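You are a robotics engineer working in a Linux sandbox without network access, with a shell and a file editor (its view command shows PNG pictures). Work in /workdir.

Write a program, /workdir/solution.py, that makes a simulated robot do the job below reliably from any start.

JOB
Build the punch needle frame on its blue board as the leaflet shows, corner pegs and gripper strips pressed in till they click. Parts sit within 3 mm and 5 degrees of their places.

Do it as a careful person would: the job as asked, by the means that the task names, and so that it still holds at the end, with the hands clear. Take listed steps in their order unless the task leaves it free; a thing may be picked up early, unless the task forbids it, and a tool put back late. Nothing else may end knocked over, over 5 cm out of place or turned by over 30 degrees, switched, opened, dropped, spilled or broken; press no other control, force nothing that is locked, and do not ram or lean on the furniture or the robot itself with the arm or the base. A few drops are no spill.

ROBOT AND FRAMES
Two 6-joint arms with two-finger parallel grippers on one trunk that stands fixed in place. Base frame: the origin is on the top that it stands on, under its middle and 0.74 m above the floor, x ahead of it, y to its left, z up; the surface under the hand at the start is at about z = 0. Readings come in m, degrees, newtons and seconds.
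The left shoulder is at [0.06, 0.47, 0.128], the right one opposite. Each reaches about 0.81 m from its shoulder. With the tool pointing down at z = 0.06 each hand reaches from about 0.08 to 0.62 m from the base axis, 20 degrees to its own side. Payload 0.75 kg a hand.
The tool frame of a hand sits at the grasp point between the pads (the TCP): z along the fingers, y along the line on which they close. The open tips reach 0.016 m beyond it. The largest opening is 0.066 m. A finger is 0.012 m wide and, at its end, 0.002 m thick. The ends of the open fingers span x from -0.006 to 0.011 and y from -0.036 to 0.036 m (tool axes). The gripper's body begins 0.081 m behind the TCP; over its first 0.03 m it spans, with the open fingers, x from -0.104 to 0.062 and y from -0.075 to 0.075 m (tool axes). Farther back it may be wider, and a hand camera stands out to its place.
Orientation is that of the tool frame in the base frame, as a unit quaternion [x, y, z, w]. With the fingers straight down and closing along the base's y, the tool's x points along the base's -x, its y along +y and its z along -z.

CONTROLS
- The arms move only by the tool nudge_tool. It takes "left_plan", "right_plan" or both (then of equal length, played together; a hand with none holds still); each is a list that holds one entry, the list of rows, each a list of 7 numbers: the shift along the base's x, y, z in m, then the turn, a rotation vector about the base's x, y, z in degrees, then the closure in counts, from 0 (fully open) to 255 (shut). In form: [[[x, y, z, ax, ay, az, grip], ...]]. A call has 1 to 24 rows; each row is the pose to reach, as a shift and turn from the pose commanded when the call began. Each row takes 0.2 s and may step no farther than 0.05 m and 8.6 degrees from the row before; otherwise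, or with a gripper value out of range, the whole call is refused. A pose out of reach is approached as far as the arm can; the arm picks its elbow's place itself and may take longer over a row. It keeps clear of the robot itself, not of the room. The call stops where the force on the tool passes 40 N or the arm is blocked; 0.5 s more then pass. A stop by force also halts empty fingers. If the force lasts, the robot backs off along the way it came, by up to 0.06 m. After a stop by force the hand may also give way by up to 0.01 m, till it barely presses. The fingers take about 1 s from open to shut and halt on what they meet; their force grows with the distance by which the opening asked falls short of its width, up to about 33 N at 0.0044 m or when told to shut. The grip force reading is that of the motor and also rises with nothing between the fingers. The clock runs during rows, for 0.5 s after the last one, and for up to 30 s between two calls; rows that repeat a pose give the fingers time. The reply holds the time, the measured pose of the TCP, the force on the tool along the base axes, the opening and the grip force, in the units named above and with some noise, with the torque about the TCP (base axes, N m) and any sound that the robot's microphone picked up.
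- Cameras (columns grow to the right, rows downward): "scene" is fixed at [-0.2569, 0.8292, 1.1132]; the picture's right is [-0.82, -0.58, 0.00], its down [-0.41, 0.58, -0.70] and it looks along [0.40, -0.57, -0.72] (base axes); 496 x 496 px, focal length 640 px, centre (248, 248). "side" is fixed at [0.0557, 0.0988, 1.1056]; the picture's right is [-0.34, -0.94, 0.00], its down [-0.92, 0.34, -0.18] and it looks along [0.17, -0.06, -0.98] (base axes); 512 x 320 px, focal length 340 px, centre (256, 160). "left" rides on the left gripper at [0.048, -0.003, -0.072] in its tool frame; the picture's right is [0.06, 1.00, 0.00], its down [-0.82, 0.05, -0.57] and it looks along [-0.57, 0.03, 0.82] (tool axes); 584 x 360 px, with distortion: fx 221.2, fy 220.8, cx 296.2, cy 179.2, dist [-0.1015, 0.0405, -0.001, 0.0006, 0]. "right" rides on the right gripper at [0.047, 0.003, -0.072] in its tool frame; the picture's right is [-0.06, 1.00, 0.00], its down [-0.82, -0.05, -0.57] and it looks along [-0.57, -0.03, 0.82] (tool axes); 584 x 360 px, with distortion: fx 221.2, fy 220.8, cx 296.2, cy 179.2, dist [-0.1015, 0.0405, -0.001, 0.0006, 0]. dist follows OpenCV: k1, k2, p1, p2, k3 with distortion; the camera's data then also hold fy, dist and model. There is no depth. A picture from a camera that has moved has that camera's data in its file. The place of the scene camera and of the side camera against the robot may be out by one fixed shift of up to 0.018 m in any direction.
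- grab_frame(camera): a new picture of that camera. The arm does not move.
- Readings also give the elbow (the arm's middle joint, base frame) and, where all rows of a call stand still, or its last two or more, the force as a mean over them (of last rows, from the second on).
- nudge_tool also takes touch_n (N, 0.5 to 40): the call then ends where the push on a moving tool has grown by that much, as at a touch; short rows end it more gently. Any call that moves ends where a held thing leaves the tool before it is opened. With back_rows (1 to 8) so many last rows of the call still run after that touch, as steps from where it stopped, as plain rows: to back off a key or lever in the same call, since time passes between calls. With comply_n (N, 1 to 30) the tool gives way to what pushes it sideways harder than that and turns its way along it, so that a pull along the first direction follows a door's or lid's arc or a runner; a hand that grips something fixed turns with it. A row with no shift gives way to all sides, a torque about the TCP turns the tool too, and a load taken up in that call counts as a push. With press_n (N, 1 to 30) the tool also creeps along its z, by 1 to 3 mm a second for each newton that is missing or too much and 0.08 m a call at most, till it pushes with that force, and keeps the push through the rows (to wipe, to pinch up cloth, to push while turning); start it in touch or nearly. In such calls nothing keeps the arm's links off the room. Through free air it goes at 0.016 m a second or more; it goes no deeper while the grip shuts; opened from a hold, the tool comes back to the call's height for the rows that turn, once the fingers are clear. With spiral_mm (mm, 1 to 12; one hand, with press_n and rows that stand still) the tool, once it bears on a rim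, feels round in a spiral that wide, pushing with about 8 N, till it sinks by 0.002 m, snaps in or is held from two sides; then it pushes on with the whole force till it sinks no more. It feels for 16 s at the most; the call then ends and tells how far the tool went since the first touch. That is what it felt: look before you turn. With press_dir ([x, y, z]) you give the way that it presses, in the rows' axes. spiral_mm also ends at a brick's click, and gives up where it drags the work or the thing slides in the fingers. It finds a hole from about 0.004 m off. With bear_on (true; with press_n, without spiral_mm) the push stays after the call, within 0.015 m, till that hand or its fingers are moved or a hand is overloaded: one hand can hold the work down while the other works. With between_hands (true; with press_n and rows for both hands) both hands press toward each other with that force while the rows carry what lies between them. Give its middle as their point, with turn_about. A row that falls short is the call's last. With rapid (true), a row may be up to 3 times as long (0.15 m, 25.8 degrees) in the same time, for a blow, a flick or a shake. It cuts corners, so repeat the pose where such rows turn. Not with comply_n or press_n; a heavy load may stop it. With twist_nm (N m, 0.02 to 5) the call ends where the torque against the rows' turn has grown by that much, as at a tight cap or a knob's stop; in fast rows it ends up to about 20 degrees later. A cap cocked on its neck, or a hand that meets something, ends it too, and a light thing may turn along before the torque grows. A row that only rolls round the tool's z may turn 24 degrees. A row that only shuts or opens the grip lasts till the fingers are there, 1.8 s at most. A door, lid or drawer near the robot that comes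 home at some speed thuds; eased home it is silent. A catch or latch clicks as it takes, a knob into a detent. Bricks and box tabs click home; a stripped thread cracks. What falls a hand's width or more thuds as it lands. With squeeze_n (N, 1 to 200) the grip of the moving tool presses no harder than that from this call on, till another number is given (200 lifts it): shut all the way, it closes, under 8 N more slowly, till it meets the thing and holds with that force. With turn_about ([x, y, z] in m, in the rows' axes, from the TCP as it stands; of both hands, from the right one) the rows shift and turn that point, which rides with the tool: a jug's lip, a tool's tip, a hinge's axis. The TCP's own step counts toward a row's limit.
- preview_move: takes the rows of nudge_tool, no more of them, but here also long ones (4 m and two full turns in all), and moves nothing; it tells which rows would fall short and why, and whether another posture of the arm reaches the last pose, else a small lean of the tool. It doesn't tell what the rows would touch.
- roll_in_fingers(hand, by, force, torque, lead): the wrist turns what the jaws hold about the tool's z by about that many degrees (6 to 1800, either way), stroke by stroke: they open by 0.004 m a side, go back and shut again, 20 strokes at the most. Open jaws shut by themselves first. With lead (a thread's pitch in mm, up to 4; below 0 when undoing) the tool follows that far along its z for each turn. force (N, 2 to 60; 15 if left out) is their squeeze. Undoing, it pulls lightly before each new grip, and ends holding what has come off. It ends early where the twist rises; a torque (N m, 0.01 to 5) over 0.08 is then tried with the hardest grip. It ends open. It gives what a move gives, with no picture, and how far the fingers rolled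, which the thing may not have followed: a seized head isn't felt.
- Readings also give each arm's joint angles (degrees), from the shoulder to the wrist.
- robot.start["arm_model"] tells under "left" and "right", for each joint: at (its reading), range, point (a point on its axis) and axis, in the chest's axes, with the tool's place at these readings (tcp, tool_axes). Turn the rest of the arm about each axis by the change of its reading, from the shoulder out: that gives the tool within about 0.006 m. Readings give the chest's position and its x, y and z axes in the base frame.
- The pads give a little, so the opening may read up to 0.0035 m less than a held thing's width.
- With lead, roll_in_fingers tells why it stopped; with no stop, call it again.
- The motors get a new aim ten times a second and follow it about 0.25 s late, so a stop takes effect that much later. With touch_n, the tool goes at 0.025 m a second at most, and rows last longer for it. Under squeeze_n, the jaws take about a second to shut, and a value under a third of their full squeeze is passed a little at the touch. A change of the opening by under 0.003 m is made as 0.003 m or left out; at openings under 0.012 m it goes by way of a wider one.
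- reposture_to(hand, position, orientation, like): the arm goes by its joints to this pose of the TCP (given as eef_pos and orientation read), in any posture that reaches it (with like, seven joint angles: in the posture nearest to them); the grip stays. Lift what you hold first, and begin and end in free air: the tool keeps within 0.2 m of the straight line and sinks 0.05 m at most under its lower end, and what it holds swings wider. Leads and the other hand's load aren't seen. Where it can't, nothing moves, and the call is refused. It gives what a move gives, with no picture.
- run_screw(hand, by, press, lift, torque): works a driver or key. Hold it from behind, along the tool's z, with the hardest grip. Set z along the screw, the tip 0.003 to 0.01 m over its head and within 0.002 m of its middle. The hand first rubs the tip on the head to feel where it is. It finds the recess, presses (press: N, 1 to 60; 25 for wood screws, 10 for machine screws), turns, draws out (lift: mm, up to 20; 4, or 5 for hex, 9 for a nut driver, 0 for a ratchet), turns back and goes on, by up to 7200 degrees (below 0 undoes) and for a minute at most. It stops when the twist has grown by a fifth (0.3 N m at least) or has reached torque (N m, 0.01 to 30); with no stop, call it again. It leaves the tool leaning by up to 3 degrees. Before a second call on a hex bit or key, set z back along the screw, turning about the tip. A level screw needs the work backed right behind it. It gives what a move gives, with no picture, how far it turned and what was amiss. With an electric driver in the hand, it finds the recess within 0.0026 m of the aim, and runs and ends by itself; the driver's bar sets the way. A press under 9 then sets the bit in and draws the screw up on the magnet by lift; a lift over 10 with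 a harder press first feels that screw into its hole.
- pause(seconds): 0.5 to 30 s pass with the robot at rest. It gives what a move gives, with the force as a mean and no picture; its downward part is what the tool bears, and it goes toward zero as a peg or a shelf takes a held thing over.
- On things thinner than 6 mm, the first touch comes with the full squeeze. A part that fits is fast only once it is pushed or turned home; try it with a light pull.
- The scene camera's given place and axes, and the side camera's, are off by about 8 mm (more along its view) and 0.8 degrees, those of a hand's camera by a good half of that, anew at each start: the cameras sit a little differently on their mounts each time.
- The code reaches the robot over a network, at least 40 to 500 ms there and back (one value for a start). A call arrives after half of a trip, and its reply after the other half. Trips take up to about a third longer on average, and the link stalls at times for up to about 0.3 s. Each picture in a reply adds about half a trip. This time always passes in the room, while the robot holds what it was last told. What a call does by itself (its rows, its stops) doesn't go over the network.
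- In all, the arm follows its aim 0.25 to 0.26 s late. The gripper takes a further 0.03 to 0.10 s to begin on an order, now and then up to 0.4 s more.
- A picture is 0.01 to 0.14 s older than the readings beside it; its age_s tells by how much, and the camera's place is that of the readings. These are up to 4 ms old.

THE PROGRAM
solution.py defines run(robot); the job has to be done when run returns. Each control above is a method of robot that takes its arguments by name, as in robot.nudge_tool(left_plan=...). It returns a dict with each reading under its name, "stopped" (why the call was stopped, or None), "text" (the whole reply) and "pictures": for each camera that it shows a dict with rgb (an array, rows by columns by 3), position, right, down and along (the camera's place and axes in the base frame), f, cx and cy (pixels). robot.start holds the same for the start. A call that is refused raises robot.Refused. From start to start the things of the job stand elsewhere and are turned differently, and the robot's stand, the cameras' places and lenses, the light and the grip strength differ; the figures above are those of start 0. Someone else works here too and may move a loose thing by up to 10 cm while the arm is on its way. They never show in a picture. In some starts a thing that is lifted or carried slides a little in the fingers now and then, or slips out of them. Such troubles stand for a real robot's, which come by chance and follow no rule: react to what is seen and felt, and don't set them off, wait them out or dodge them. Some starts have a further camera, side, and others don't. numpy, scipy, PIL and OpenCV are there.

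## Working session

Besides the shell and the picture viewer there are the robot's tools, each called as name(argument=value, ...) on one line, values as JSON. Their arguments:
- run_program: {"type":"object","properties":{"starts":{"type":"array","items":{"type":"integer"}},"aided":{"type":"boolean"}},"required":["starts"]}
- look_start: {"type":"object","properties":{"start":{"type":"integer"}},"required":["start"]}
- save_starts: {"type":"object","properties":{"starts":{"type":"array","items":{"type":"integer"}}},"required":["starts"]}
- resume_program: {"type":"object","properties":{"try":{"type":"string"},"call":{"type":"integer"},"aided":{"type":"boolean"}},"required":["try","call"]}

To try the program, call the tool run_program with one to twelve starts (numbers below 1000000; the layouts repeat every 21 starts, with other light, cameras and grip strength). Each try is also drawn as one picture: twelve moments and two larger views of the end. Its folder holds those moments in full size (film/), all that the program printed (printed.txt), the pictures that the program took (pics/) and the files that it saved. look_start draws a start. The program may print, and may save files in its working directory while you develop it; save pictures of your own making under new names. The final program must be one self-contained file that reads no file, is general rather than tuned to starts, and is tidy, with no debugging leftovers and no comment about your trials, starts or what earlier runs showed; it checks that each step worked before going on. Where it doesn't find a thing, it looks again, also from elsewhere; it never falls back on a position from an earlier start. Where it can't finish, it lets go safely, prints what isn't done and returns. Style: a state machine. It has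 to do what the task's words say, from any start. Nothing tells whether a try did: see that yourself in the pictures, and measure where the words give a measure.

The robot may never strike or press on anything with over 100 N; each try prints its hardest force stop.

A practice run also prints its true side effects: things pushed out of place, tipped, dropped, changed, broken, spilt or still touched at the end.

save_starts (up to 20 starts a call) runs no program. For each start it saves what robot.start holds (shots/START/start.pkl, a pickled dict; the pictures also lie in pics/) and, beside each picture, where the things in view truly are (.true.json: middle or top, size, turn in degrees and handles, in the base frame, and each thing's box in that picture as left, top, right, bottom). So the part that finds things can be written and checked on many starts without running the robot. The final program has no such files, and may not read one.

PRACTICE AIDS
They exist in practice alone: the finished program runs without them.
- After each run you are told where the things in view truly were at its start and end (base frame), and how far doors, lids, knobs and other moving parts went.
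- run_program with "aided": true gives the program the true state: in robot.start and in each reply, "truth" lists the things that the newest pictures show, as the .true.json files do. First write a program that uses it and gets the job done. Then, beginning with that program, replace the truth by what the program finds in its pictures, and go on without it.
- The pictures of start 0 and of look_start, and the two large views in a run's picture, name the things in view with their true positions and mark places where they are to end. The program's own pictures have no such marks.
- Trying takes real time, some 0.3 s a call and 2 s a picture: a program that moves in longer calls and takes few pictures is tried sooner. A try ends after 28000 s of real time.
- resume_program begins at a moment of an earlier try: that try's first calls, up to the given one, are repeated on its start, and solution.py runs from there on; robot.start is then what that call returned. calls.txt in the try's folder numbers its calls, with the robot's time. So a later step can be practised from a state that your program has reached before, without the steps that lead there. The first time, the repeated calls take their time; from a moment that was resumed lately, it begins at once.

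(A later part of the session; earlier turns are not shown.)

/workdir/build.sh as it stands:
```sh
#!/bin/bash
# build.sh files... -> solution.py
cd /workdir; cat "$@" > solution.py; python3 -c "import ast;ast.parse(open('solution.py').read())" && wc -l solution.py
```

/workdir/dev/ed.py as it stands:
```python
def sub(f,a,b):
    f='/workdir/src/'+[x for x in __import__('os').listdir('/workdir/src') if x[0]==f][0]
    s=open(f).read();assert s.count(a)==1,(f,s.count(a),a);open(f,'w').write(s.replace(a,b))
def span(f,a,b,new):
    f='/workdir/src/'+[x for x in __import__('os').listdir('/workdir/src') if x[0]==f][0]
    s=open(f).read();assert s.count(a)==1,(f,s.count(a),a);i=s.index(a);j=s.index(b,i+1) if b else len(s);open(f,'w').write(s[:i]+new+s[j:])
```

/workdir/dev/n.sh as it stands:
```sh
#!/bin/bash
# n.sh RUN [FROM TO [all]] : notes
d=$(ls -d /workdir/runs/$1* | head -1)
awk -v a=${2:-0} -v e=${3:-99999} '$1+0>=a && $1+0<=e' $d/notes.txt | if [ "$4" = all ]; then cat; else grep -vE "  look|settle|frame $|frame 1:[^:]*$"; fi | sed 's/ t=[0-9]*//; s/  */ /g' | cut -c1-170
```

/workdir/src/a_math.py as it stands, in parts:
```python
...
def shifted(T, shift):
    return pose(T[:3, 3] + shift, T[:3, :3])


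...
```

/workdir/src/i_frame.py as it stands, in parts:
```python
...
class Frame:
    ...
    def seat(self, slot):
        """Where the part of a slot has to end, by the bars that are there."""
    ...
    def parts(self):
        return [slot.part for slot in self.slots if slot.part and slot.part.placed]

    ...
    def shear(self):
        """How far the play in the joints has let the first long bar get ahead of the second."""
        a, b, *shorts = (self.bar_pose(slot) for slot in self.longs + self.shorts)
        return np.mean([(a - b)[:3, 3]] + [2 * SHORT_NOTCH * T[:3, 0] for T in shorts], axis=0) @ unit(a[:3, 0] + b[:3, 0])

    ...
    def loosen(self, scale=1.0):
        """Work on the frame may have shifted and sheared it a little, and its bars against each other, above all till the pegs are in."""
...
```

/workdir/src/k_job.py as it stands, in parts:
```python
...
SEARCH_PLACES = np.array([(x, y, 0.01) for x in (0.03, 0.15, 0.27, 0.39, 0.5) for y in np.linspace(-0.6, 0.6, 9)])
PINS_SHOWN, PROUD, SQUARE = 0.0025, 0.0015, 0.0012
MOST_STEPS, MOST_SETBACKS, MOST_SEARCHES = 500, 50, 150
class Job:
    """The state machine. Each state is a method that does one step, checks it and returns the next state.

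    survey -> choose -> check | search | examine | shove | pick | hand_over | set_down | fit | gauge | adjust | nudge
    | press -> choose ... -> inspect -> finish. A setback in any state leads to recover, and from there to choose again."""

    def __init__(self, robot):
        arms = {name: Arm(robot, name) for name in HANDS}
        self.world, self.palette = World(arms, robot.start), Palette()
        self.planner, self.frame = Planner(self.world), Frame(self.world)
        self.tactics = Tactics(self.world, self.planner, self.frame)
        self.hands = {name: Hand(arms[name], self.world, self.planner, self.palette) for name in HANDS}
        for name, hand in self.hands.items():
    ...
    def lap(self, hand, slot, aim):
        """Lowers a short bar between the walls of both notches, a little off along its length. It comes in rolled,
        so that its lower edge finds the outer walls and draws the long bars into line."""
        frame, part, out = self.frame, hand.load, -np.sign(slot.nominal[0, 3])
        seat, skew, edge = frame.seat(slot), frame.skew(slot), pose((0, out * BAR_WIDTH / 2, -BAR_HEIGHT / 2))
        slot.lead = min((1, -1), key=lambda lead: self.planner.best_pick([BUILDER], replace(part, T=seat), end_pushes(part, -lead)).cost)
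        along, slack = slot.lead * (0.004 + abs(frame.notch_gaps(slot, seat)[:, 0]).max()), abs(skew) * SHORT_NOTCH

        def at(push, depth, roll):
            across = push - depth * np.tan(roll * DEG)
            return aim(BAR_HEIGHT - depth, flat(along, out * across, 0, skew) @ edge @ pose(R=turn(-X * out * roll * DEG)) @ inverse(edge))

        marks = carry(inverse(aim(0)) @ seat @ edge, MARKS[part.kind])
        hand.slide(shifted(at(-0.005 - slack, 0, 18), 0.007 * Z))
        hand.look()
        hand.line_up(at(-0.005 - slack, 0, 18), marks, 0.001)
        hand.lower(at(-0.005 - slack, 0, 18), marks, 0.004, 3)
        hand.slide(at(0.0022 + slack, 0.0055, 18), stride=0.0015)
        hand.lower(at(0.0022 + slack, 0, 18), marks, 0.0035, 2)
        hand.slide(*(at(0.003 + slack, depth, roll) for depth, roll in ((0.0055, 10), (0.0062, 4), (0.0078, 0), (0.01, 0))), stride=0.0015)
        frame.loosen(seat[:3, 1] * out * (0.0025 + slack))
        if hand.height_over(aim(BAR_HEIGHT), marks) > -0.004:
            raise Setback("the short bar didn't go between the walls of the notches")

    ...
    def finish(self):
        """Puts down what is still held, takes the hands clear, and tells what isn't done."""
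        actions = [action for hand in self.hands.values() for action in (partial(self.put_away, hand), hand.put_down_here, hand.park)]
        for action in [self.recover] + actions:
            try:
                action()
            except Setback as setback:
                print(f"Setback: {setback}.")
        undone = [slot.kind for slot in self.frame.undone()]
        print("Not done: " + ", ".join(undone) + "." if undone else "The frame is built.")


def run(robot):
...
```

```bash
cd /workdir/dev && cat > /tmp/e1.py <<'EOF'
from ed import *
sub('k','''        frame.loosen(seat[:3, 1] * out * (0.0025 + slack))
''','''        for other in frame.parts():
            other.T = shifted(other.T, seat[:3, 1] * out * (0.0025 + slack))
        frame.loosen()
''')
sub('k','''    | press -> choose ... -> inspect -> finish. A setback in any state leads to recover, and from there to choose again."""''',
'''    | press -> choose ... -> inspect (-> press | square -> choose) -> finish. A setback in any state leads to recover,
    and from there to choose again."""''')
sub('k','''        undone = [slot.kind for slot in self.frame.undone()]
''','''        undone = [slot.kind for slot in self.frame.undone()]
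        if not undone and abs(self.frame.shear()) > OUT_OF_SQUARE:
            undone = ["squaring the frame"]
''')
sub('k','''PINS_SHOWN, PROUD, SQUARE = 0.0025, 0.0015, 0.0012''','''PINS_SHOWN, PROUD, SQUARE, OUT_OF_SQUARE = 0.0025, 0.0015, 0.0012, 0.003''')
EOF
PYTHONPATH=. python3 /tmp/e1.py; cd ..; diff /tmp/src_bak9/i_frame.py src/i_frame.py; ./build.sh src/*.py dev/log.py dev/main.py; cat resume.txt; cat dev/main.py dev/log.py
```

```text
122a123,135
>     def shear(self):
>         """How far the play in the joints has let the first long bar get ahead of the second."""
>         a, b, *shorts = (self.bar_pose(slot) for slot in self.longs + self.shorts)
>         return np.mean([(a - b)[:3, 3]] + [2 * SHORT_NOTCH * T[:3, 0] for T in shorts], axis=0) @ unit(a[:3, 0] + b[:3, 0])
> 
>     def shearing(self):
>         """How the world's state changes with the shear."""
>         change = np.zeros(len(self.world.P))
>         for slot in self.slots:
>             if slot.part and slot.part.placed:
>                 change[slot.part.slot] = np.r_[self.site[:3, 0] * slot.nominal[1, 3], -Z * ("short" in slot.kind)] / (2 * SHORT_NOTCH)
>         return change
> 
142,145c155,158
<     def loosen(self, shift=0 * Z, scale=1.0):
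<         """Work on the frame may have shifted it a little, and its bars against each other, above all till the pegs are in."""
<         for part in self.parts():
<             part.T = shifted(part.T, shift)
---
>     def loosen(self, scale=1.0):
>         """Work on the frame may have shifted and sheared it a little, and its bars against each other, above all till the pegs are in."""
>         shearing = scale * 0.0008 * self.shearing()
>         self.world.P = self.world.P + np.outer(shearing, shearing)
2748 solution.py
/workdir/runs/044_start169/snap/1021.pkl
def rel(T): return np.r_[T[:3,3]*1e3,turn_of(T[:3,:3])/DEG].round(1)
JOB=[None]
def _d(a):
    j=JOB[0]
    if isinstance(a,Body): return f'p{j.world.bodies.index(a)}'
    if isinstance(a,Slot): return f's{j.frame.slots.index(a)}'
    if isinstance(a,Move): return f'[{a.hand} c{a.cost:.1f} o{(a.opening or 0)*1e3:.0f} g{rel(a.grasp.tool@pose(FINGER_TIP))[:3] if a.grasp else ""} at{a.goal[:3,3].round(3) if a.goal is not None else ""}]'
    return str(a)
def _state(name):
    f=getattr(Job,name)
    def g(s,*a):
        if name=='choose':
            snapshot(s)
            if s.frame.site is not None:
                s.frame.review();note('  frame',' '.join(f'{i}:{(s.frame.misfit(x,x.part)*1e3).round(1)}{"C"*x.clicked}' for i,x in enumerate(s.frame.slots) if x.part and (x is s.__dict__.get('_last') or i==1)),*[f'gaps {(s.frame.notch_gaps(x,s.frame.bar_pose(x))*1e3).round(1).tolist()} skew {s.frame.skew(x)/DEG:.1f}' for x in s.frame.shorts if x.part and x is s.__dict__.get('_last')])
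        else:
            note(name.upper(),*map(_d,a),f't={s.hands["left"].arm.reply["t"]:.0f}');s._last=next((x for x in a if isinstance(x,Slot)),None)
        try: return f(s,*a)
        except Setback as e: note('SETBACK',e);raise
    g.__name__=name;setattr(Job,name,g)
for _n in 'survey choose check search examine shove pick hand_over set_down fit gauge adjust nudge press square recover inspect finish'.split(): _state(_n)
def _wrap(cls,name,after):
    f=getattr(cls,name)
    def g(s,*a,**k):
        n=ROBOT_LOG[0].n;r=f(s,*a,**k);note('   ',name,after(s,r,*a),f'({ROBOT_LOG[0].n-n})');return r
    setattr(cls,name,g)
_wrap(Hand,'settle',lambda s,r,*a:f'{r*1e3:.2f}')
_wrap(Hand,'take',lambda s,r,p,m:f'w{s.arm.width*1e3:.1f} {rel(p.T@m.grasp.tool)}')
def _sunk(s,r,aim,marks,*a): return f'{((carry(s.T,marks)-carry(aim,marks))*1e3).round(1).tolist()} F{s.arm.force.round(0)}'
_wrap(Hand,'lower',_sunk)
_wrap(Job,'insert',lambda s,r,*a:f'{r}')
_lead=Arm.lead_to;LEADS=[]
def _l(s,c,w):
    T=s.T;r=_lead(s,c,w);LEADS.append(f"{(s.T[2,3]-T[2,3])*1e3:.1f}/{s.force[2]:.0f}/{norm(s.force[:2]):.0f}");return r
Arm.lead_to=_l
_pt=Hand.push_till_click
def _p(s,a,b):
    LEADS.clear();T=s.T;r=_pt(s,a,b);note('    push',s.arm.clicked,' '.join(LEADS),'drift',((s.T-T)[:2,3]*1e3).round(1));return r
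Hand.push_till_click=_p
_wrap(Picture,'ribbing',lambda s,r,*a:f'{r*1e3:.1f}')
_ff=find_parts
def find_parts(world,pictures):
    t=time.process_time();_ff(world,pictures);note('   find_parts lost',[i for i,b in enumerate(world.bodies) if b.T is None],f'{time.process_time()-t:.0f}s')
_sh=Frame.shear
def _shear(s):
    r=_sh(s);note('    shear',f'{r*1e3:.2f}');return r
Frame.shear=_shear
_rv=Job.finish
def _fin(s):
    note('  final',' '.join(f'{i}:{(s.frame.misfit(x,x.part)*1e3).round(1)}' for i,x in enumerate(s.frame.slots) if x.part and x.part.T is not None and not x.part.holder and all(h.part for h in x.hosts)));_rv(s)
Job.finish=_fin
def print(*a,_p=print,**k):
    if not str(a[0]).startswith('Setback'): _p(*a,**k)
def run(robot):
    global MOST_SETBACKS;MOST_SETBACKS=12
    job=JOB[0]=begin(robot)
    try: job.run(job.choose)
    except Exception:
        import traceback;note(traceback.format_exc());raise
    note('END cpu',round(time.process_time()),'setbacks',job.setbacks)

# ---- dev only
import pickle, time, os, sys, io
np.set_printoptions(suppress=True,precision=2,linewidth=200)
class LogRobot:
    def __init__(s, robot):
        s.r=robot; s.start=robot.start; s.Refused=robot.Refused; s.n=0; s.f=open('log.pkl','wb'); s.put('start',{},robot.start)
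    def put(s,name,kw,r):
        r=dict(r)
        if r.get('pictures'): r['pictures']={k:{a:b for a,b in p.items() if a!='rgb'} for k,p in r['pictures'].items()}
        pickle.dump((s.n,name,kw,r),s.f); s.f.flush()
    def __getattr__(s,name):
        def f(**kw):
            s.n+=1
            try: r=getattr(s.r,name)(**kw)
            except s.Refused as e:
                s.n-=1;note('  ! refused',e,str(kw)[:600]);raise
            s.put(name,kw,r)
            for p in (r.get('pictures') or {}).values(): p['n']=s.n
            if 'out of reach' in r.get('text',''): note('  !',r['text'][r['text'].find('out of reach')+44:][:90].split('\n')[0])
            if r.get('stopped') or r.get('heard'): note('  !',name,r.get('heard',''),(r.get('stopped') or '')[:90])
            return r
        return f
ROBOT_LOG=[None]
def note(*a):
    with open('notes.txt','a') as f: print(ROBOT_LOG[0].n if ROBOT_LOG[0] else '',*a,file=f)
def _by_name(n): return globals()[n]
class Dumper(pickle.Pickler):
    def persistent_id(s,o):
        if isinstance(o,type) and globals().get(o.__name__) is o and o.__module__==Dumper.__module__: return o.__name__
        if isinstance(o,LogRobot): return 'ROBOT'
        if isinstance(o,Palette): return 'PALETTE'
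        if isinstance(o,Picture): return 'NONE'
class Loader(pickle.Unpickler):
    def persistent_load(s,n): return ROBOT_LOG[0] if n=='ROBOT' else s.palette if n=='PALETTE' else None if n=='NONE' else globals()[n]
def snapshot(job,tag=''):
    os.makedirs('snap',exist_ok=True)
    with open(f'snap/{ROBOT_LOG[0].n}.pkl','wb') as f: Dumper(f).dump((job,job.palette.felts))
def load_snapshot(path):
    L=Loader(open(path,'rb'));L.palette=Palette();job,L.palette.felts=L.load();job.__dict__.setdefault("squarings",0);return job
_observe=World.observe
def _logged(s,pic):
    _observe(s,pic)
    if ROBOT_LOG[0] and not hasattr(pic,'logged'):
        pic.logged=1
        note('  look',pic.hand[0],' '.join(f"{s.bodies.index(b)}{'h' if b.holder else ''}:{m.quality:.2f}" for b,m in pic.matches.items()))
        with open('looks.pkl','ab') as f: pickle.dump((ROBOT_LOG[0].n,pic.hand,[(s.bodies.index(b),m.pixels.astype('f4'),m.agrees,m.quality) for b,m in pic.matches.items()],[None if b.T is None else s.locate(b)[0] for b in s.bodies],pic.camera),f)
World.observe=_logged
def begin(robot):
    robot=ROBOT_LOG[0]=LogRobot(robot)
    if robot.start['t']>0:
        path=open('/workdir/resume.txt').read().strip();job=load_snapshot(path);robot.n=int(os.path.basename(path)[:-4])
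        note('resumed',path,[norm(h.arm.T[:3,3]-robot.start[h.name+'_eef_pos']).round(4) for h in job.hands.values()] if 'left_eef_pos' in robot.start else '')
        return job
    return Job(robot)
```

```bash
cd /workdir && cat src/h_hand.py
```

```text
# ------------------------------------------------------------------ hands

JOINT_SETS = np.array(list(itertools.product((0, 1), repeat=6)))[1:]
JOINT_JUMP = np.array([0.08, 0.08, 0.1, 0.2, 0.25, 0.2]) * DEG


def viewpoint(target, yaw, distance, slant=0.0):
    """The tool's pose at which the free part of its camera's picture shows the target."""
    R = turn(Z * yaw) @ turn(Y * (16 * DEG - slant)) @ DOWN
    return pose(np.array(target) - R @ (SIGHT * distance + CAMERA_PLACE), R)


class Hand:
    """An arm with its gripper and its camera, moved in the terms of the room."""

    def __init__(self, arm, world, planner, palette):
        self.arm, self.name, self.world, self.planner, self.palette = arm, arm.name, world, planner, palette
        self.side = 1 if self.name == "left" else -1
        self.other = None

    @property
    def T(self):
        return self.world.tool(self.name, self.arm.q)[0]

    @property
    def load(self):
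        return next((part for part in self.world.parts if part.holder == self.name), None)

    def points(self):
        """Points on the hand and on what it holds, in the tool frame."""
        points, part = hand_points(self.arm.width), self.load
        if part:
            corners = part.shape.corners
            points = np.vstack([points, carry(part.T, np.linspace(corners[:4], corners[4:], 9).reshape(-1, 3))])
        return points

    def take_readings(self):
        self.other.arm.read(self.arm.reply)
        for hand in (self, self.other):
            self.world.follow_arm(hand.name, hand.arm.q)

    def snap(self):
        self.arm.rest()
        self.take_readings()
        self.check_load()
        picture = Picture(self.arm.robot.grab_frame(camera=self.name)["pictures"][self.name], self.name, self.arm.q, self.arm.width)
        self.palette.classify(picture)
        return picture

    def look(self):
        picture = self.snap()
        self.world.observe(picture)
        return picture

    def open_to(self, width):
        if abs(width - self.arm.width) > 0.0015 or self.arm.grip == 255:
            self.arm.set_opening(width)

    def close(self):
        self.arm.set_opening(0)
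        self.arm.rest()
        self.take_readings()

    def check_load(self):
        part = self.load
        if part and self.arm.width < part.width - 0.005:
            self.world.forget(part)
            raise Setback(f"the {part.kind} slipped out of the {self.name} hand")

    def run(self, postures):
        free = self.arm.run(postures)
        self.take_readings()
        self.check_load()
        if not free:
            self.planner.failures[self.name].append(self.world.tool(self.name, postures[-1])[0])
            raise Setback(f"the {self.name} arm didn't get there: {self.arm.reply['stopped'] or 'out of reach'}")

    def slide(self, *goals, stride=0.012):
        """Goes straight through poses nearby."""
        stops = [self.arm.T] + [self.world.reading_for(self.name, goal) for goal in goals]
        self.run([q for a, b in zip(stops, stops[1:]) for q in self.arm.line(a, b, stride)])

    def raised(self, T):
        """The pose above T in which all clears the parts, drawn in as far as the arm's reach calls for."""
        T = shifted(T, Z * max(0, CARRY_HEIGHT - carry(T, self.points())[:, 2].min()))
        inward = unit((self.arm.chain.shoulder - T[:3, 3]) * (1, 1, 0))
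        for _ in range(10):
            if self.planner.posture(self.name, T)[2] > JOINT_LOW[2]:
                break
            T = shifted(T, 0.004 * inward)
        return T

    def lifted(self, q):
        """A posture on the way, raised where the hand or its load would pass too low."""
        chain, lack = self.arm.chain, CARRY_HEIGHT - carry(self.world.tool(self.name, q)[0], self.points())[:, 2].min()
        return chain.inverse(shifted(chain.forward(q)[0], Z * lack)) if lack > 0.002 else q

    def risk(self, postures):
        """How near a way comes to the fixtures, the parts, the other hand and the joints' limits."""
        offset = self.world.errors[self.name][OFFSET]
        points = np.array([carry(self.arm.chain.forward(q + offset)[0], self.points()[::3]) for q in postures])
        other = carry(self.other.T, self.other.points()[::7])
        gaps = (self.planner.fixture_gap(points).min(1) - 0.025, points[..., 2].min(1) - CARRY_HEIGHT + 0.004,
                norm(points[:, ::3, None] - other, axis=3).min((1, 2)) - 0.08, np.array([joint_margin(q) for q in postures]))
        return sum(max(0, min(0, gap[0], gap[-1]) - gap.min()) for gap in gaps) + 1e-4 * len(postures)

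    def travel(self, goal):
        """Goes up, over and down, by way of the board's middle where the direct way is tight."""
        arm, reading = self.arm, lambda T: self.world.reading_for(self.name, T)
        start, end = self.raised(self.T), self.raised(goal)
        middle = (start[:3, 3] + end[:3, 3]) / 2
        hubs = [middle + 0.02 * Z] + [np.array([0.3, y, middle[2] + 0.01]) for y in (middle[1], 0.25 * self.side)]
        routes = []
        for vias in [[]] + [[pose(hub, T[:3, :3]) for T in (start, end)] for hub in hubs]:
            stops = [arm.chain.inverse(reading(T)) for T in (start, *vias, end)]
            routes.append([stops[0]] + [self.lifted(q) for a, b in zip(stops, stops[1:]) for q in arm.between(a, b)])
            if self.risk(routes[-1]) < 0.008:
                break
        route = min(routes, key=self.risk)
        self.run(arm.line(arm.T, reading(start), 0.02) + route[1:] + arm.line(reading(end), reading(goal), 0.02))

    def settle(self, goal, marks, tolerance, tries=8, scale=np.diag([1, 1, 0.4])):
        """Turns as few joints as will do till the marks, points in the tool frame, are where the goal has them."""
        arm, aim = self.arm, self.world.reading_for(self.name, goal)
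        for attempt in range(tries + 1):
            T, points, axes = arm.chain.forward(arm.q)
            at = carry(T, marks)
            miss = (carry(aim, marks) - at) @ scale
            worst = norm(miss, axis=1).max()
            if worst < tolerance or attempt == tries:
                return worst
            wanted = np.r_[miss.ravel() / np.sqrt(len(at)), 0.015 * step_between(T, aim)[3:]]
            levers = np.cross(axes[:, None], at - points[:, None]) @ scale / np.sqrt(len(at))
            J = np.c_[levers.reshape(6, -1), 0.015 * axes].T
            options = []
            for moved in JOINT_SETS:
                K = J * moved
                change = np.linalg.solve(K.T @ K + 1e-5 * np.eye(6), K.T @ wanted)
                options.append((norm(wanted - K @ change) ** 2 + norm(K * JOINT_JUMP) ** 2, change))
            self.run([arm.q + min(options, key=lambda option: option[0])[1]])

    def see(self, part):
        picture = self.look()
        if not self.world.bears_out(picture, part):
            raise Setback(f"the {part.kind} is not where it was")
        return picture

    def approach(self, goal):
        """Goes to a pose with the other hand out of the way, and opens if there is no load."""
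        self.other.park()
        self.travel(goal)
        if not self.load:
            self.open_to(FULL_OPENING)

    def look_about(self, goal):
        """Looks from both sides of a pose, where the load hides less of what lies under it."""
        for offset in (-0.07, 0.05):
            T = self.raised(goal @ pose(X * offset))
            if np.isfinite(self.planner.awkwardness(self.name, T)) and self.planner.fixture_gap(carry(T, self.points())).min() > 0:
                self.travel(T)
                self.look()

    def clasp(self, part, move):
        """From over the part: closes round it, and makes sure that the pads have its width between them."""
        aim = lambda: self.world.locate(part)[0] @ move.grasp.tool
        depth = FINGER_TIP[2] - carry(inverse(move.grasp.tool), part.shape.corners)[:, 2].clip(0).min() + 0.005
        part.failed_grasps.append(move.grasp.tool)
        self.open_to(move.opening)
        self.slide(backed(aim(), depth))
        self.look()
        self.settle(backed(aim(), depth), FINGER_TIP[None], 0.0007, tries=4)
        self.slide(aim(), stride=0.008)
        self.settle(aim(), FINGER_TIP[None], 0.001, tries=2, scale=np.eye(3))
        self.close()
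        if not -0.0037 < self.arm.width - move.grasp.width < 0.0025:
            self.world.loosen(part, SLIPPED if part.holder else MOVED[part.kind])
            raise Setback(f"the fingers missed the {part.kind}")

    def take(self, part, move):
        self.clasp(part, move)
        self.world.grip(part, self.name, inverse(move.grasp.tool))
        part.width, part.failed_grasps = move.grasp.width, []
        if part.kind == "peg":
            part.T = hanging(part.T, Z)

    def reach_beside(self, part, grasp):
        """Brings the shut fingers down next to a part."""
        aim = lambda: part.T @ grasp.tool
        self.approach(backed(aim(), HOVER))
        self.see(part)
        self.close()
        self.slide(backed(aim(), 0.018))
        self.look()
        self.slide(aim(), stride=0.006)
        self.settle(aim(), FINGER_TIP[None], 0.0008, tries=4)

    def sweep(self, start, way, distance, stride):
        """Pushes what lies a run-up ahead of the fingers by so much, or till it holds them back; gives how far that was."""
        for reach in np.linspace(0, RUN_UP + distance, int(distance / 0.01) + 2)[1:]:
            end = shifted(start, way * reach)
            self.slide(end, stride=stride)
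            lag = norm((self.T - end)[:3, 3])
            if lag > 0.004:
                break
        self.slide(shifted(end, -RUN_UP * way), backed(end, HOVER))
        return reach - RUN_UP - lag

    def height_over(self, aim, marks):
        return (carry(self.T, marks) - carry(aim, marks))[:, 2].mean()

    def arc_at(self, aim, marks):
        """The way that the marks go at the aim as the shoulder turns down."""
        _, points, axes = self.arm.chain.forward(self.arm.q)
        return np.cross(axes[1], carry(aim, marks).mean(0) - points[1])

    def line_up(self, aim, marks, tolerance):
        """Settles the load a little over the aim, on the arc along which the shoulder would lower it there."""
        arc = self.arc_at(aim, marks)
        rise = arc / arc[2]
        self.settle(shifted(aim, 0.0035 * rise), marks, tolerance, 10, np.array([X, Y, (-rise[0], -rise[1], 0.15)]))

    def lower(self, aim, marks, depth, leans):
        """Lowers the load by the shoulder alone till it is that far under the aim, or bears on something."""
        arm = self.arm
        slack = (arm.play(arm.q) + arm.q - arm.command)[1]
        first = slack - (self.height_over(aim, marks) + depth + 0.0015) / self.arc_at(aim, marks)[2]
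        for angle in [max(first, 0.2 * DEG)] + [0.4 * DEG] * (leans - 1):
            if self.height_over(aim, marks) > -depth:
                arm.lean(angle)
                self.take_readings()

    def push_till_click(self, most_force, most_way):
        """Pushes straight down, harder while it gets no farther. Each joint's command leads by what that force bends it."""
        arm, force = self.arm, 0.0
        floor = arm.T[2, 3] - most_way
        while force <= most_force and arm.T[2, 3] > floor and not arm.clicked:
            T, points, axes = arm.chain.forward(arm.q + self.world.errors[self.name][OFFSET])
            levers, height = -np.cross(axes, carry(T, FINGER_TIP) - points)[:, 2], arm.T[2, 3]
            descent = arm.chain.inverse(shifted(arm.T, -0.003 * Z)) - arm.q
            way = np.sign(descent) * (abs(descent) > 0.1 * DEG)
            if not arm.lead_to(arm.q + descent + way * arm.play(arm.q) + force * levers / STIFFNESS, way):
                break
            force += 4 * (height - arm.T[2, 3] < 0.0015)
        arm.lead_to(arm.q, np.zeros(6))
        self.take_readings()

    def let_go(self, opening):
        part = self.load
        self.open_to(opening)
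        self.world.rehome(part, None)
        self.world.loosen(part, six(0.002, 0.1) if part.kind == "peg" else six(0.0007, (0.015, 0.015, 0.005)))
        self.slide(backed(self.T, HOVER))

    def put_down_here(self):
        """Lowers the load, if there is one, till it is about to touch, and lets go."""
        if self.load:
            points = carry(self.T, self.points())
            clearance = (points[:, 2] - ground(self.world, points, self.world.solids())).min()
            try:
                self.slide(shifted(self.T, -Z * clearance), stride=0.006)
            finally:
                if self.load:
                    self.let_go(self.load.width + 0.016)

    def park(self):
        if self.side * self.T[1, 3] < 0.36 or self.T[2, 3] < 0.12:
            self.travel(pose((0.28, 0.42 * self.side, 0.16), turn(-Z * self.side * 30 * DEG) @ DOWN))
```

resume_program(try="044_start169", call=1021, aided=true)

```text
start 169: the program ran to its end; ended at 1544 s after 62 calls; force stops 0; side effects: none; picture: runs/046_start169/film.png
truly, at the start (base frame, m): long frame bar middle [0.232, 0.395, 0.02], turned -90.0 degrees; short frame bar middle [0.313, 0.392, 0.02], turned 85.0 degrees; short frame bar middle [0.382, 0.385, 0.02], turned -90.0 degrees; long gripper strip middle [0.217, -0.14, 0.015], turned -90.0 degrees; long gripper strip middle [0.275, -0.14, 0.015], turned -90.0 degrees; short gripper strip middle [0.15, -0.02, 0.007], turned -100.0 degrees; short gripper strip middle [0.391, -0.14, 0.015], turned -90.0 degrees; corner peg middle [0.181, -0.136, 0.017], turned 127.0 degrees; corner peg middle [0.165, -0.181, 0.011], turned 143.0 degrees; corner peg middle [0.45, -0.25, 0.017], turned 87.0 degrees; corner peg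 middle [0.416, -0.308, 0.017], turned 69.0 degrees; long frame bar middle [0.327, 0.031, 0.02], turned 178.0 degrees; frame kit board middle [0.317, 0.105, 0.016], turned -90.0 degrees; frame leaflet middle [0.61, 0.107, 0.133], turned -98.0 degrees; cream napkin middle [0.327, -0.442, 0.022], its own corners [[0.408, -0.372, 0.001], [0.369, -0.493, 0.001], [0.342, -0.557, 0.001], [0.297, -0.387, 0.045]], 24% lying open
truly, at the end (base frame, m): long frame bar middle [0.218, 0.133, 0.02], turned -89.0 degrees; short frame bar middle [0.297, 0.234, 0.02], turned -179.0 degrees; short frame bar middle [0.299, 0.034, 0.02], turned 1.0 degrees; long gripper strip middle [0.218, 0.133, 0.035], turned -89.0 degrees; long gripper strip middle [0.378, 0.135, 0.035], turned -89.0 degrees; short gripper strip middle [0.297, 0.234, 0.035], turned 1.0 degrees; short gripper strip middle [0.299, 0.034, 0.035], turned 1.0 degrees; corner peg middle [0.377, 0.235, 0.029], turned 58.0 degrees; corner peg middle [0.216, 0.233, 0.029], turned 154.0 degrees; corner peg middle [0.219, 0.033, 0.029], turned -121.0 degrees; corner peg middle [0.379, 0.035, 0.029], turned -29.0 degrees; long frame bar middle [0.378, 0.135, 0.02], turned 91.0 degrees; cream napkin middle [0.327, -0.442, 0.022], its own corners [[0.408, -0.372, 0.001], [0.369, -0.493, 0.001], [0.342, -0.557, 0.001], [0.297, -0.387, 0.045]], 24% lying open; yellow t-shirt middle [0.286, 0.68, 0.032], its own corners (two of the hem, then the upper outer ends) [[0.29, 0.601, 0.001], [0.282, 0.673, 0.001], [0.384, 0.729, 0.001], [0.209, 0.625, 0.001]], the middle of its top edge [0.308, 0.764, 0.005], 20% lying open; frame kit board middle [0.318, 0.105, 0.016], turned -90.0 degrees
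The frame is built.
```

```bash
cd /workdir/dev && cat ../runs/046_start169/notes.txt | cut -c1-220 | tail -50; python3 t52.py 046_start169 | tail; cat t52.py
```

```text
1021 resumed /workdir/runs/044_start169/snap/1021.pkl [np.float64(0.0003), np.float64(0.0004)]
1021   frame 1:[3.  0.1 0.2] 11:[0.3 0.4 0.2]C
1021 INSPECT t=1438
1025   look l 0:1.00 4:0.90 1:0.90 2:0.97 3:0.87 9:0.78 8:0.98 5:0.95 12:1.00 6:0.93 10:0.85 11:0.67
1028   look l 0:1.00 4:0.91 8:1.00 2:0.97 12:1.00 3:0.88 6:0.95 11:0.96 7:1.00
1032   look l 0:1.00 1:0.99 2:0.99 5:0.80 6:1.00 3:0.90 10:0.94 11:0.84 7:0.92
1037   look r 0:1.00 4:0.91 1:0.97 2:0.97 5:0.86 8:0.89 6:0.84 12:0.97 9:1.00 3:0.98 10:0.88 7:1.00 11:1.00
1037     shear -2.87
1037 SQUARE t=1472
1042   look l 0:1.00 1:1.00 5:0.92 2:1.00 3:0.96 10:0.94 7:0.92
1046   look l 0:1.00 1:1.00 5:0.91 2:1.00 3:0.77 10:0.97
1047     settle 0.51 (1)
1048     settle 0.94 (0)
1050     shear -2.91
1056     settle 0.49 (6)
1061   look l 0:1.00 1:1.00 2:0.99 5:0.91 6:1.00 3:0.97 7:0.97 10:0.91
1064   look l 0:1.00 1:1.00 5:0.91 3:0.98 10:0.90 7:0.86 2:0.93 6:1.00
1064   frame 1:[0.1 0.4 0.2]
1064 INSPECT t=1507
1068   look l 0:1.00 1:0.91 3:0.86 4:0.87 2:0.96 5:0.88 10:0.97 8:0.88 9:0.78 11:0.64 6:0.90 12:1.00
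1071   look l 0:1.00 4:0.90 2:0.97 3:0.90 8:1.00 6:0.99 12:1.00 7:1.00 11:0.94
1075   look l 0:1.00 1:1.00 2:0.99 5:0.85 3:0.89 6:1.00 10:0.97 7:0.84 11:0.94
1080   look r 0:1.00 1:0.97 4:0.91 2:0.98 5:0.57 6:0.93 3:0.96 8:0.85 12:1.00 9:0.94 10:0.94 7:0.91 11:1.00
1080     shear 0.06
1080   final 0:[0. 0. 0.] 1:[0.1 0.5 0.2] 2:[0.1 0.3 0.2] 3:[0.  0.2 0. ] 4:[0.2 0.1 0.3] 5:[0.1 0.1 0.2] 6:[0.1 0.1 1.1] 7:[0.1 0.  0.2] 8:[0.  0.3 0.2] 9:[0.  0.2 0.2] 10:[0.2 0.2 0.5] 11:[0.1 0.2 0.4]
1080 FINISH t=1537
1080 RECOVER t=1537
1083     shear 0.06
1083 END cpu 3 setbacks 0
046_start169 end:0.1 | true 0.2
"""t52.py RUN..: the frame's shear (second long bar along, mm) at each choose, and by the truth at the end"""
from util import *
import re
def true_shear(T):
    P=np.array([t['centre'][:2] for t in T if t['name']=='corner peg']);L=np.array([t['centre'][:2] for t in T if t['name'] in('long frame bar','long gripper strip')]);Sx=np.array([t['centre'][:2] for t in T if t['name'] in('short frame bar','short gripper strip')])
    A=np.vstack([P,L,Sx]);c=A.mean(0);N=np.sign(np.round((A-c)/.1))*(.08,.1)
    M=np.linalg.lstsq(np.c_[N,np.ones(len(N))],A,rcond=None)[0]
    return M[0]@M[1]/np.linalg.norm(M[0])/np.linalg.norm(M[1])*160
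for d in sorted(x for p in sys.argv[1:] for x in glob.glob(f'/workdir/runs/{p}*')):
    o=[];prev=None;ns=sorted(int(f[:-4]) for f in os.listdir(d+'/snap'));names={}
    for l in open(d+'/notes.txt'):
        w=l.split()
        if len(w)>2 and w[1] in('FIT','NUDGE','ADJUST','PRESS'): names[int(w[0])]=w[1][0]+w[2][1:]
    S=None
    for a,b in zip(ns,ns[1:]+[None]):
        if (a in names and b) or b is None:
            if S is None: S,job=snap(f'{d}:{b or a}')
            else: job=S.load_snapshot(f'{d}/snap/{b or a}.pkl')
            f=job.frame;f.review()
            if f.longs[0].part and f.longs[1].part:
                A,B=f.bar_pose(f.longs[0]),f.bar_pose(f.longs[1]);v=S.unit(A[:3,0]+B[:3,0])@(B-A)[:3,3]*1e3
                if prev is None or abs(v-prev)>.35 or b is None: o.append(f'{names.get(a,"end")}:{v:.1f}');prev=v
    last={}
    for n,name,kw,x in readlog(d):
        if x.get('truth') and sum(t['name'] in('corner peg','long frame bar','short frame bar','long gripper strip','short gripper strip') for t in x['truth'])==12: last=x['truth']
    print(d[-12:],' '.join(o),'| true %.1f'%true_shear(last) if last else '',flush=True)
```

```bash
cd /workdir/dev && ./n.sh 045_start176 690 940 | cut -c1-230 | head -90; echo; ./n.sh 045_start177 95 135 | cut -c1-230; echo; ./n.sh 044_start165 810 850 | cut -c1-230
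```

```text
705 take w16.3 [ 1.2 -0. -0.8 0. 0.2 0. ] (12)
714 FIT s4 p12 [left c0.4 o36 g[-1.4 -0.4 2.4] at[0.22 0.24 0.04]]
725 lower [[0.6, 0.7, -2.9]] F[-3. 3. 0.] (1)
727 insert True (9)
736 ! nudge_tool snap 
737 push True -2.5/5/2 -1.5/7/1 -1.9/5/1 -1.7/5/3 -2.0/5/1 -1.1/9/1 -1.2/14/1 -3.5/11/4 -2.2/17/3 0.1/1/1 drift [-0.4 0.1]
742 frame 1:[0.6 0.4 0.4] 4:[0.3 0.1 0.2]C
742 EXAMINE p5
748 ribbing 4.2 (0)
748 ribbing 0.0 (0)
748 ribbing 0.0 (0)
748 ribbing 1.5 (0)
753 ribbing 25.3 (0)
753 ribbing 3.1 (0)
753 ribbing 0.0 (0)
753 ribbing 0.0 (0)
753 EXAMINE p6
758 ribbing 13.9 (0)
758 ribbing 0.0 (0)
758 ribbing 0.0 (0)
758 ribbing 1.4 (0)
758 PICK p5 [right c2.0 o32 g[-32. 0. 0.8] at]
774 take w12.3 [2.4 0. 1.6 0. 0.4 0. ] (12)
777 FIT s8 p5 [right c0.4 o32 g[-30.8 -0.1 3.1] at[0.22 0.14 0.04]]
786 ribbing 29.0 (0)
800 lower [[-0.6, -2.5, -2.6], [-0.6, -2.5, -3.0]] F[-0. -3. 4.] (1)
802 insert True (16)
805 push False -1.1/13/3 0.4/13/2 1.0/0/1 drift [0.1 1. ]
810 GAUGE s8
815 frame 1:[1. 0.3 0.4] 8:[3. 0.7 3.7]
815 PRESS s8
834 push False -1.0/12/2 -0.3/18/1 -0.1/22/3 0.0/25/2 -0.1/32/4 0.0/32/6 -0.1/40/5 0.6/3/2 drift [-0.6 -0.8]
838 GAUGE s8
843 PICK p5 [left c0.9 o32 g[-32. 0. 0.8] at]
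867 take w12.7 [0.6 0. 0.5 0. 0. 0. ] (12)
870 FIT s9 p5 [left c0.4 o32 g[-31.6 -0. 1.2] at[0.38 0.14 0.04]]
880 ribbing 7.2 (0)
894 lower [[0.8, -1.0, -2.1], [0.4, -1.0, -1.3]] F[-3. 4. 2.] (2)
896 insert True (16)
899 push False -0.8/12/6 -0.3/14/0 0.5/1/0 drift [0.3 0.2]
904 GAUGE s9
908 frame 1:[1. 0.1 0.4] 9:[0.1 0.6 2.7]
908 PRESS s9
924 ! nudge_tool snap 
925 push True -1.9/8/3 -0.1/11/0 -0.2/16/2 -0.1/19/1 -0.1/24/2 -0.8/27/4 0.4/-0/2 drift [-0.7 0.1]
929 frame 1:[1. 0.1 0.4] 9:[0.3 0. 0.4]C
929 PICK p6 [right c2.0 o32 g[32. -0. 0.8] at]

105 frame 0:[0. 0. 0.]
105 PICK p1 [left c0.9 o48 g[-12. 0. -3.] at]
116 ! an: row 3 (row 3: the arm would meet the robot's body; short by 0.01 m and 0.0 degrees)
116 SETBACK the left arm didn't get there: out of reach
116 RECOVER
120 PICK p1 [left c1.2 o48 g[-24. 0. -3.] at]
135 take w29.4 [-1.1 0. 0.3 0. 0.2 0. ] (10)

810 ribbing 23.4 (0)
810 ribbing 0.0 (0)
810 ribbing 0.0 (0)
810 ribbing 0.8 (0)
810 PICK p7 [right c1.8 o32 g[-12. 0. 0.8] at]
826 take w12.3 [1.9 0. 1.6 0. 0.4 0. ] (13)
829 FIT s11 p7 [right c1.7 o32 g[-10.7 0. 2.2] at[0.3 0.04 0.04]]
830 SETBACK the right arm didn't get there: out of reach
830 RECOVER
835 FIT s11 p7 [right c1.8 o32 g[-10.7 -0. 2.2] at[0.3 0.04 0.04]]
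844 ribbing 15.4 (0)
```

```bash
cd /workdir && cat src/c_arm.py
```

```text
# ------------------------------------------------------------------ arms

FULL_OPENING = 0.066
JOINT_LOW = np.array([-170, -85, 18, -110, 14, -168]) * DEG
JOINT_HIGH = np.array([170, 78, 155, 110, 122, 168]) * DEG
LINK_WEIGHTS = (7.8, 4.9, 3.9, 5.9)
SHOULDER = np.eye(6)[1]
PLAY, PLAY_PER_NM = np.array([0.18, 0.42, 0.37, 0.13, 0.22, 0.2]) * DEG, 0.094 * DEG * SHOULDER
SAG_PER_NM = np.array([0, 0.195, 0.11, 1.3, 0.9, 0]) * DEG
STIFFNESS = np.array([80, 250, 290, 45, 60, 25])


class Setback(Exception):
    """A step went otherwise than planned."""


def joint_margin(q):
    """How far a posture is from the nearest joint limit."""
    return np.minimum(q - JOINT_LOW, JOINT_HIGH - q).min()


class Chain:
    """Waist, shoulder, elbow and a ball wrist; all angles are zero with the arm straight up."""

    def __init__(self, model, chest):
        point = np.array(model["point"]) + chest
        self.shoulder = point[1]
        self.upper = norm(point[3] - point[1])
        self.fore = norm(point[5] - point[3])
        self.hand = norm(model["tcp"] + chest - point[5])

    def forward(self, q):
        """The tool's pose, and a point on and the direction of each joint's axis."""
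        R, p = np.eye(3), self.shoulder
        points, axes = [], []
        for angle, axis, length in zip(q, (Z, Y, Y, Z, Y, Z), (0, self.upper, self.fore, 0, 0, self.hand)):
            points.append(p)
            axes.append(R @ axis)
            R = R @ turn(axis * angle)
            p = p + R[:, 2] * length
        return pose(p, R), np.array(points), np.array(axes)

    def inverse(self, T):
        w = T[:3, 3] - self.hand * T[:3, 2] - self.shoulder
        a, b = self.upper, self.fore
        elbow = np.arccos(np.clip((w @ w - a * a - b * b) / (2 * a * b), -1, 1))
        waist = np.arctan2(w[1], w[0])
        lift = np.arctan2(norm(w[:2]), w[2]) - np.arctan2(b * np.sin(elbow), a + b * np.cos(elbow))
        R = (turn(Z * waist) @ turn(Y * (lift + elbow))).T @ T[:3, :3]
        return np.array([waist, lift, elbow, np.arctan2(R[1, 2], R[0, 2]),
                         np.arccos(np.clip(R[2, 2], -1, 1)), np.arctan2(R[2, 1], -R[2, 0])])

    def gravity(self, q):
        T, p, axes = self.forward(q)
        centres = np.array([(p[1] + p[2]) / 2, (p[2] + p[3]) / 2, p[4], (p[4] + T[:3, 3]) / 2])
        torque = np.zeros(6)
        for joint, first in ((1, 0), (2, 1), (3, 3), (4, 3)):
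            lever = np.dot(LINK_WEIGHTS[first:], centres[first:] - p[joint])
            torque[joint] = lever[0] * axes[joint, 1] - lever[1] * axes[joint, 0]
        return torque


class Arm:
    """Moves one arm in the terms of its own readings, making up for the friction in its joints."""

    def __init__(self, robot, name):
        self.robot, self.name = robot, name
        start = robot.start
        self.chain = Chain(start["arm_model"][name], np.array(start["chest position"]))
        self.grip, self.clicked = 0, False
        self.read(start)
        self.command, self.way, self.extra_play = self.q, np.zeros(6), np.zeros(6)

    def read(self, reply):
        self.reply = reply
        self.clicked |= any(sound in (reply.get("heard") or "") for sound in ("snap", "click"))
        R = Rotation.from_quat(reply[self.name + "_orientation"]).as_matrix()
        self.T = pose(reply[self.name + "_eef_pos"], R)
        self.q = self.chain.inverse(self.T)
        self.width = reply[self.name + "_grip_width"]
        self.force = np.array(reply.get(self.name + "_mean force", reply[self.name + "_ft_force"]))

    def play(self, q):
        """By how much each joint's command must lead before the joint moves."""
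        return PLAY + self.extra_play + PLAY_PER_NM * abs(self.chain.gravity(q))

    def steps_to(self, commands):
        """The shifts and turns from the present command to others, with the arm's sag made up for."""
        origin, *aims = (self.chain.forward(q - SAG_PER_NM * self.chain.gravity(q))[0] for q in (self.command, *commands))
        return [step_between(origin, aim) for aim in aims]

    def send(self, steps, **options):
        """Plays shifts and turns from the present command; false if the arm was stopped or fell short."""
        steps = [s for a, b in zip([np.zeros(6)] + steps, steps) for s in np.linspace(a, b, 2 + int(norm((b - a)[:3]) / 0.048))[1:]]
        rows = [[*map(float, s[:3]), *map(float, s[3:] / DEG), int(self.grip)] for s in steps]
        try:
            self.read(self.robot.nudge_tool(**{self.name + "_plan": [rows]}, **options))
        except self.robot.Refused as refusal:
            raise Setback(f"a move of the {self.name} arm was refused") from refusal
        if self.reply["stopped"] or "out of reach" in self.reply["text"]:
            self.command, self.way = self.q + SHOULDER * self.play(self.q), SHOULDER
            return False
        return True

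    def rest(self, seconds=0.5):
        self.read(self.robot.pause(seconds=seconds))

    def follow(self, postures):
        """Runs through the postures. Each joint's command leads by its play, which is learnt where it turns back."""
        before = last = self.q
        commands, way, command = [], self.way, self.command
        for q in postures:
            moving = abs(q - last) > 0.03 * DEG
            way = np.where(moving, np.sign(q - last), way)
            command = np.where(moving, q + way * self.play(q), command)
            last = np.where(moving, q, last)
            commands.append(command)
        if not self.send(self.steps_to(commands + commands[-1:])):
            return False
        went = np.clip(way * (self.q - before) / DEG, 0, 1)
        turned_back = (way * self.way < 0) & (abs(last - before) > 0.8 * DEG) & (abs(last - before).max() < 20 * DEG)
        learnt = 0.1 * turned_back * np.clip(way * (last - self.q), -PLAY, PLAY)
        self.extra_play = np.clip(self.extra_play + learnt, -PLAY / 2, PLAY)
        play = self.play(self.q)
        lead = (1 - went) * np.clip(command - self.q, -2 * play, 2 * play) + went * way * play
        self.command, self.way = self.q + lead, way
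        return True

    def lead_to(self, command, way):
        """Moves the command, whether the arm can follow it or not."""
        steps = self.steps_to(np.linspace(self.command, command, 5)[1:])
        self.command, self.way = command, way
        return self.send(steps)

    def lean(self, angle):
        """Lowers the shoulder's command alone."""
        return self.lead_to(self.command + angle * SHOULDER, np.where(SHOULDER, 1, self.way))

    def between(self, a, b, stride=0.03):
        """Postures from a to b with all joints turning evenly, a row's step apart at most."""
        poses = [self.chain.forward(q)[0] for q in np.linspace(a, b, 7)]
        steps = np.array([step_between(A, B) for A, B in zip(poses, poses[1:])])
        count = int(6 * max(norm(steps[:, :3], axis=1).max() / stride, norm(steps[:, 3:], axis=1).max() / (5.5 * DEG))) + 1
        return list(np.linspace(a, b, count + 1)[1:])

    def line(self, start, goal, stride):
        """Postures along a short straight way between two poses."""
        step = step_between(start, goal)
        count = int(max(norm(step[:3]) / stride, norm(step[3:]) / (4 * DEG))) + 1
        return [self.chain.inverse(nudged(start, step * (i + 1) / count)) for i in range(count)]

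    def run(self, postures):
        """Runs through any number of postures; false if the arm was stopped or fell short."""
        for part in np.array_split(postures, len(postures) // 20 + 1):
            if not self.follow(part) or abs(self.q - part[-1]).max() > 4 * DEG:
                return False
        return True

    def set_opening(self, width):
        self.grip = round(255 * (1 - np.clip(width / FULL_OPENING, 0, 1)))
        self.send([np.zeros(6)] * 2)
```

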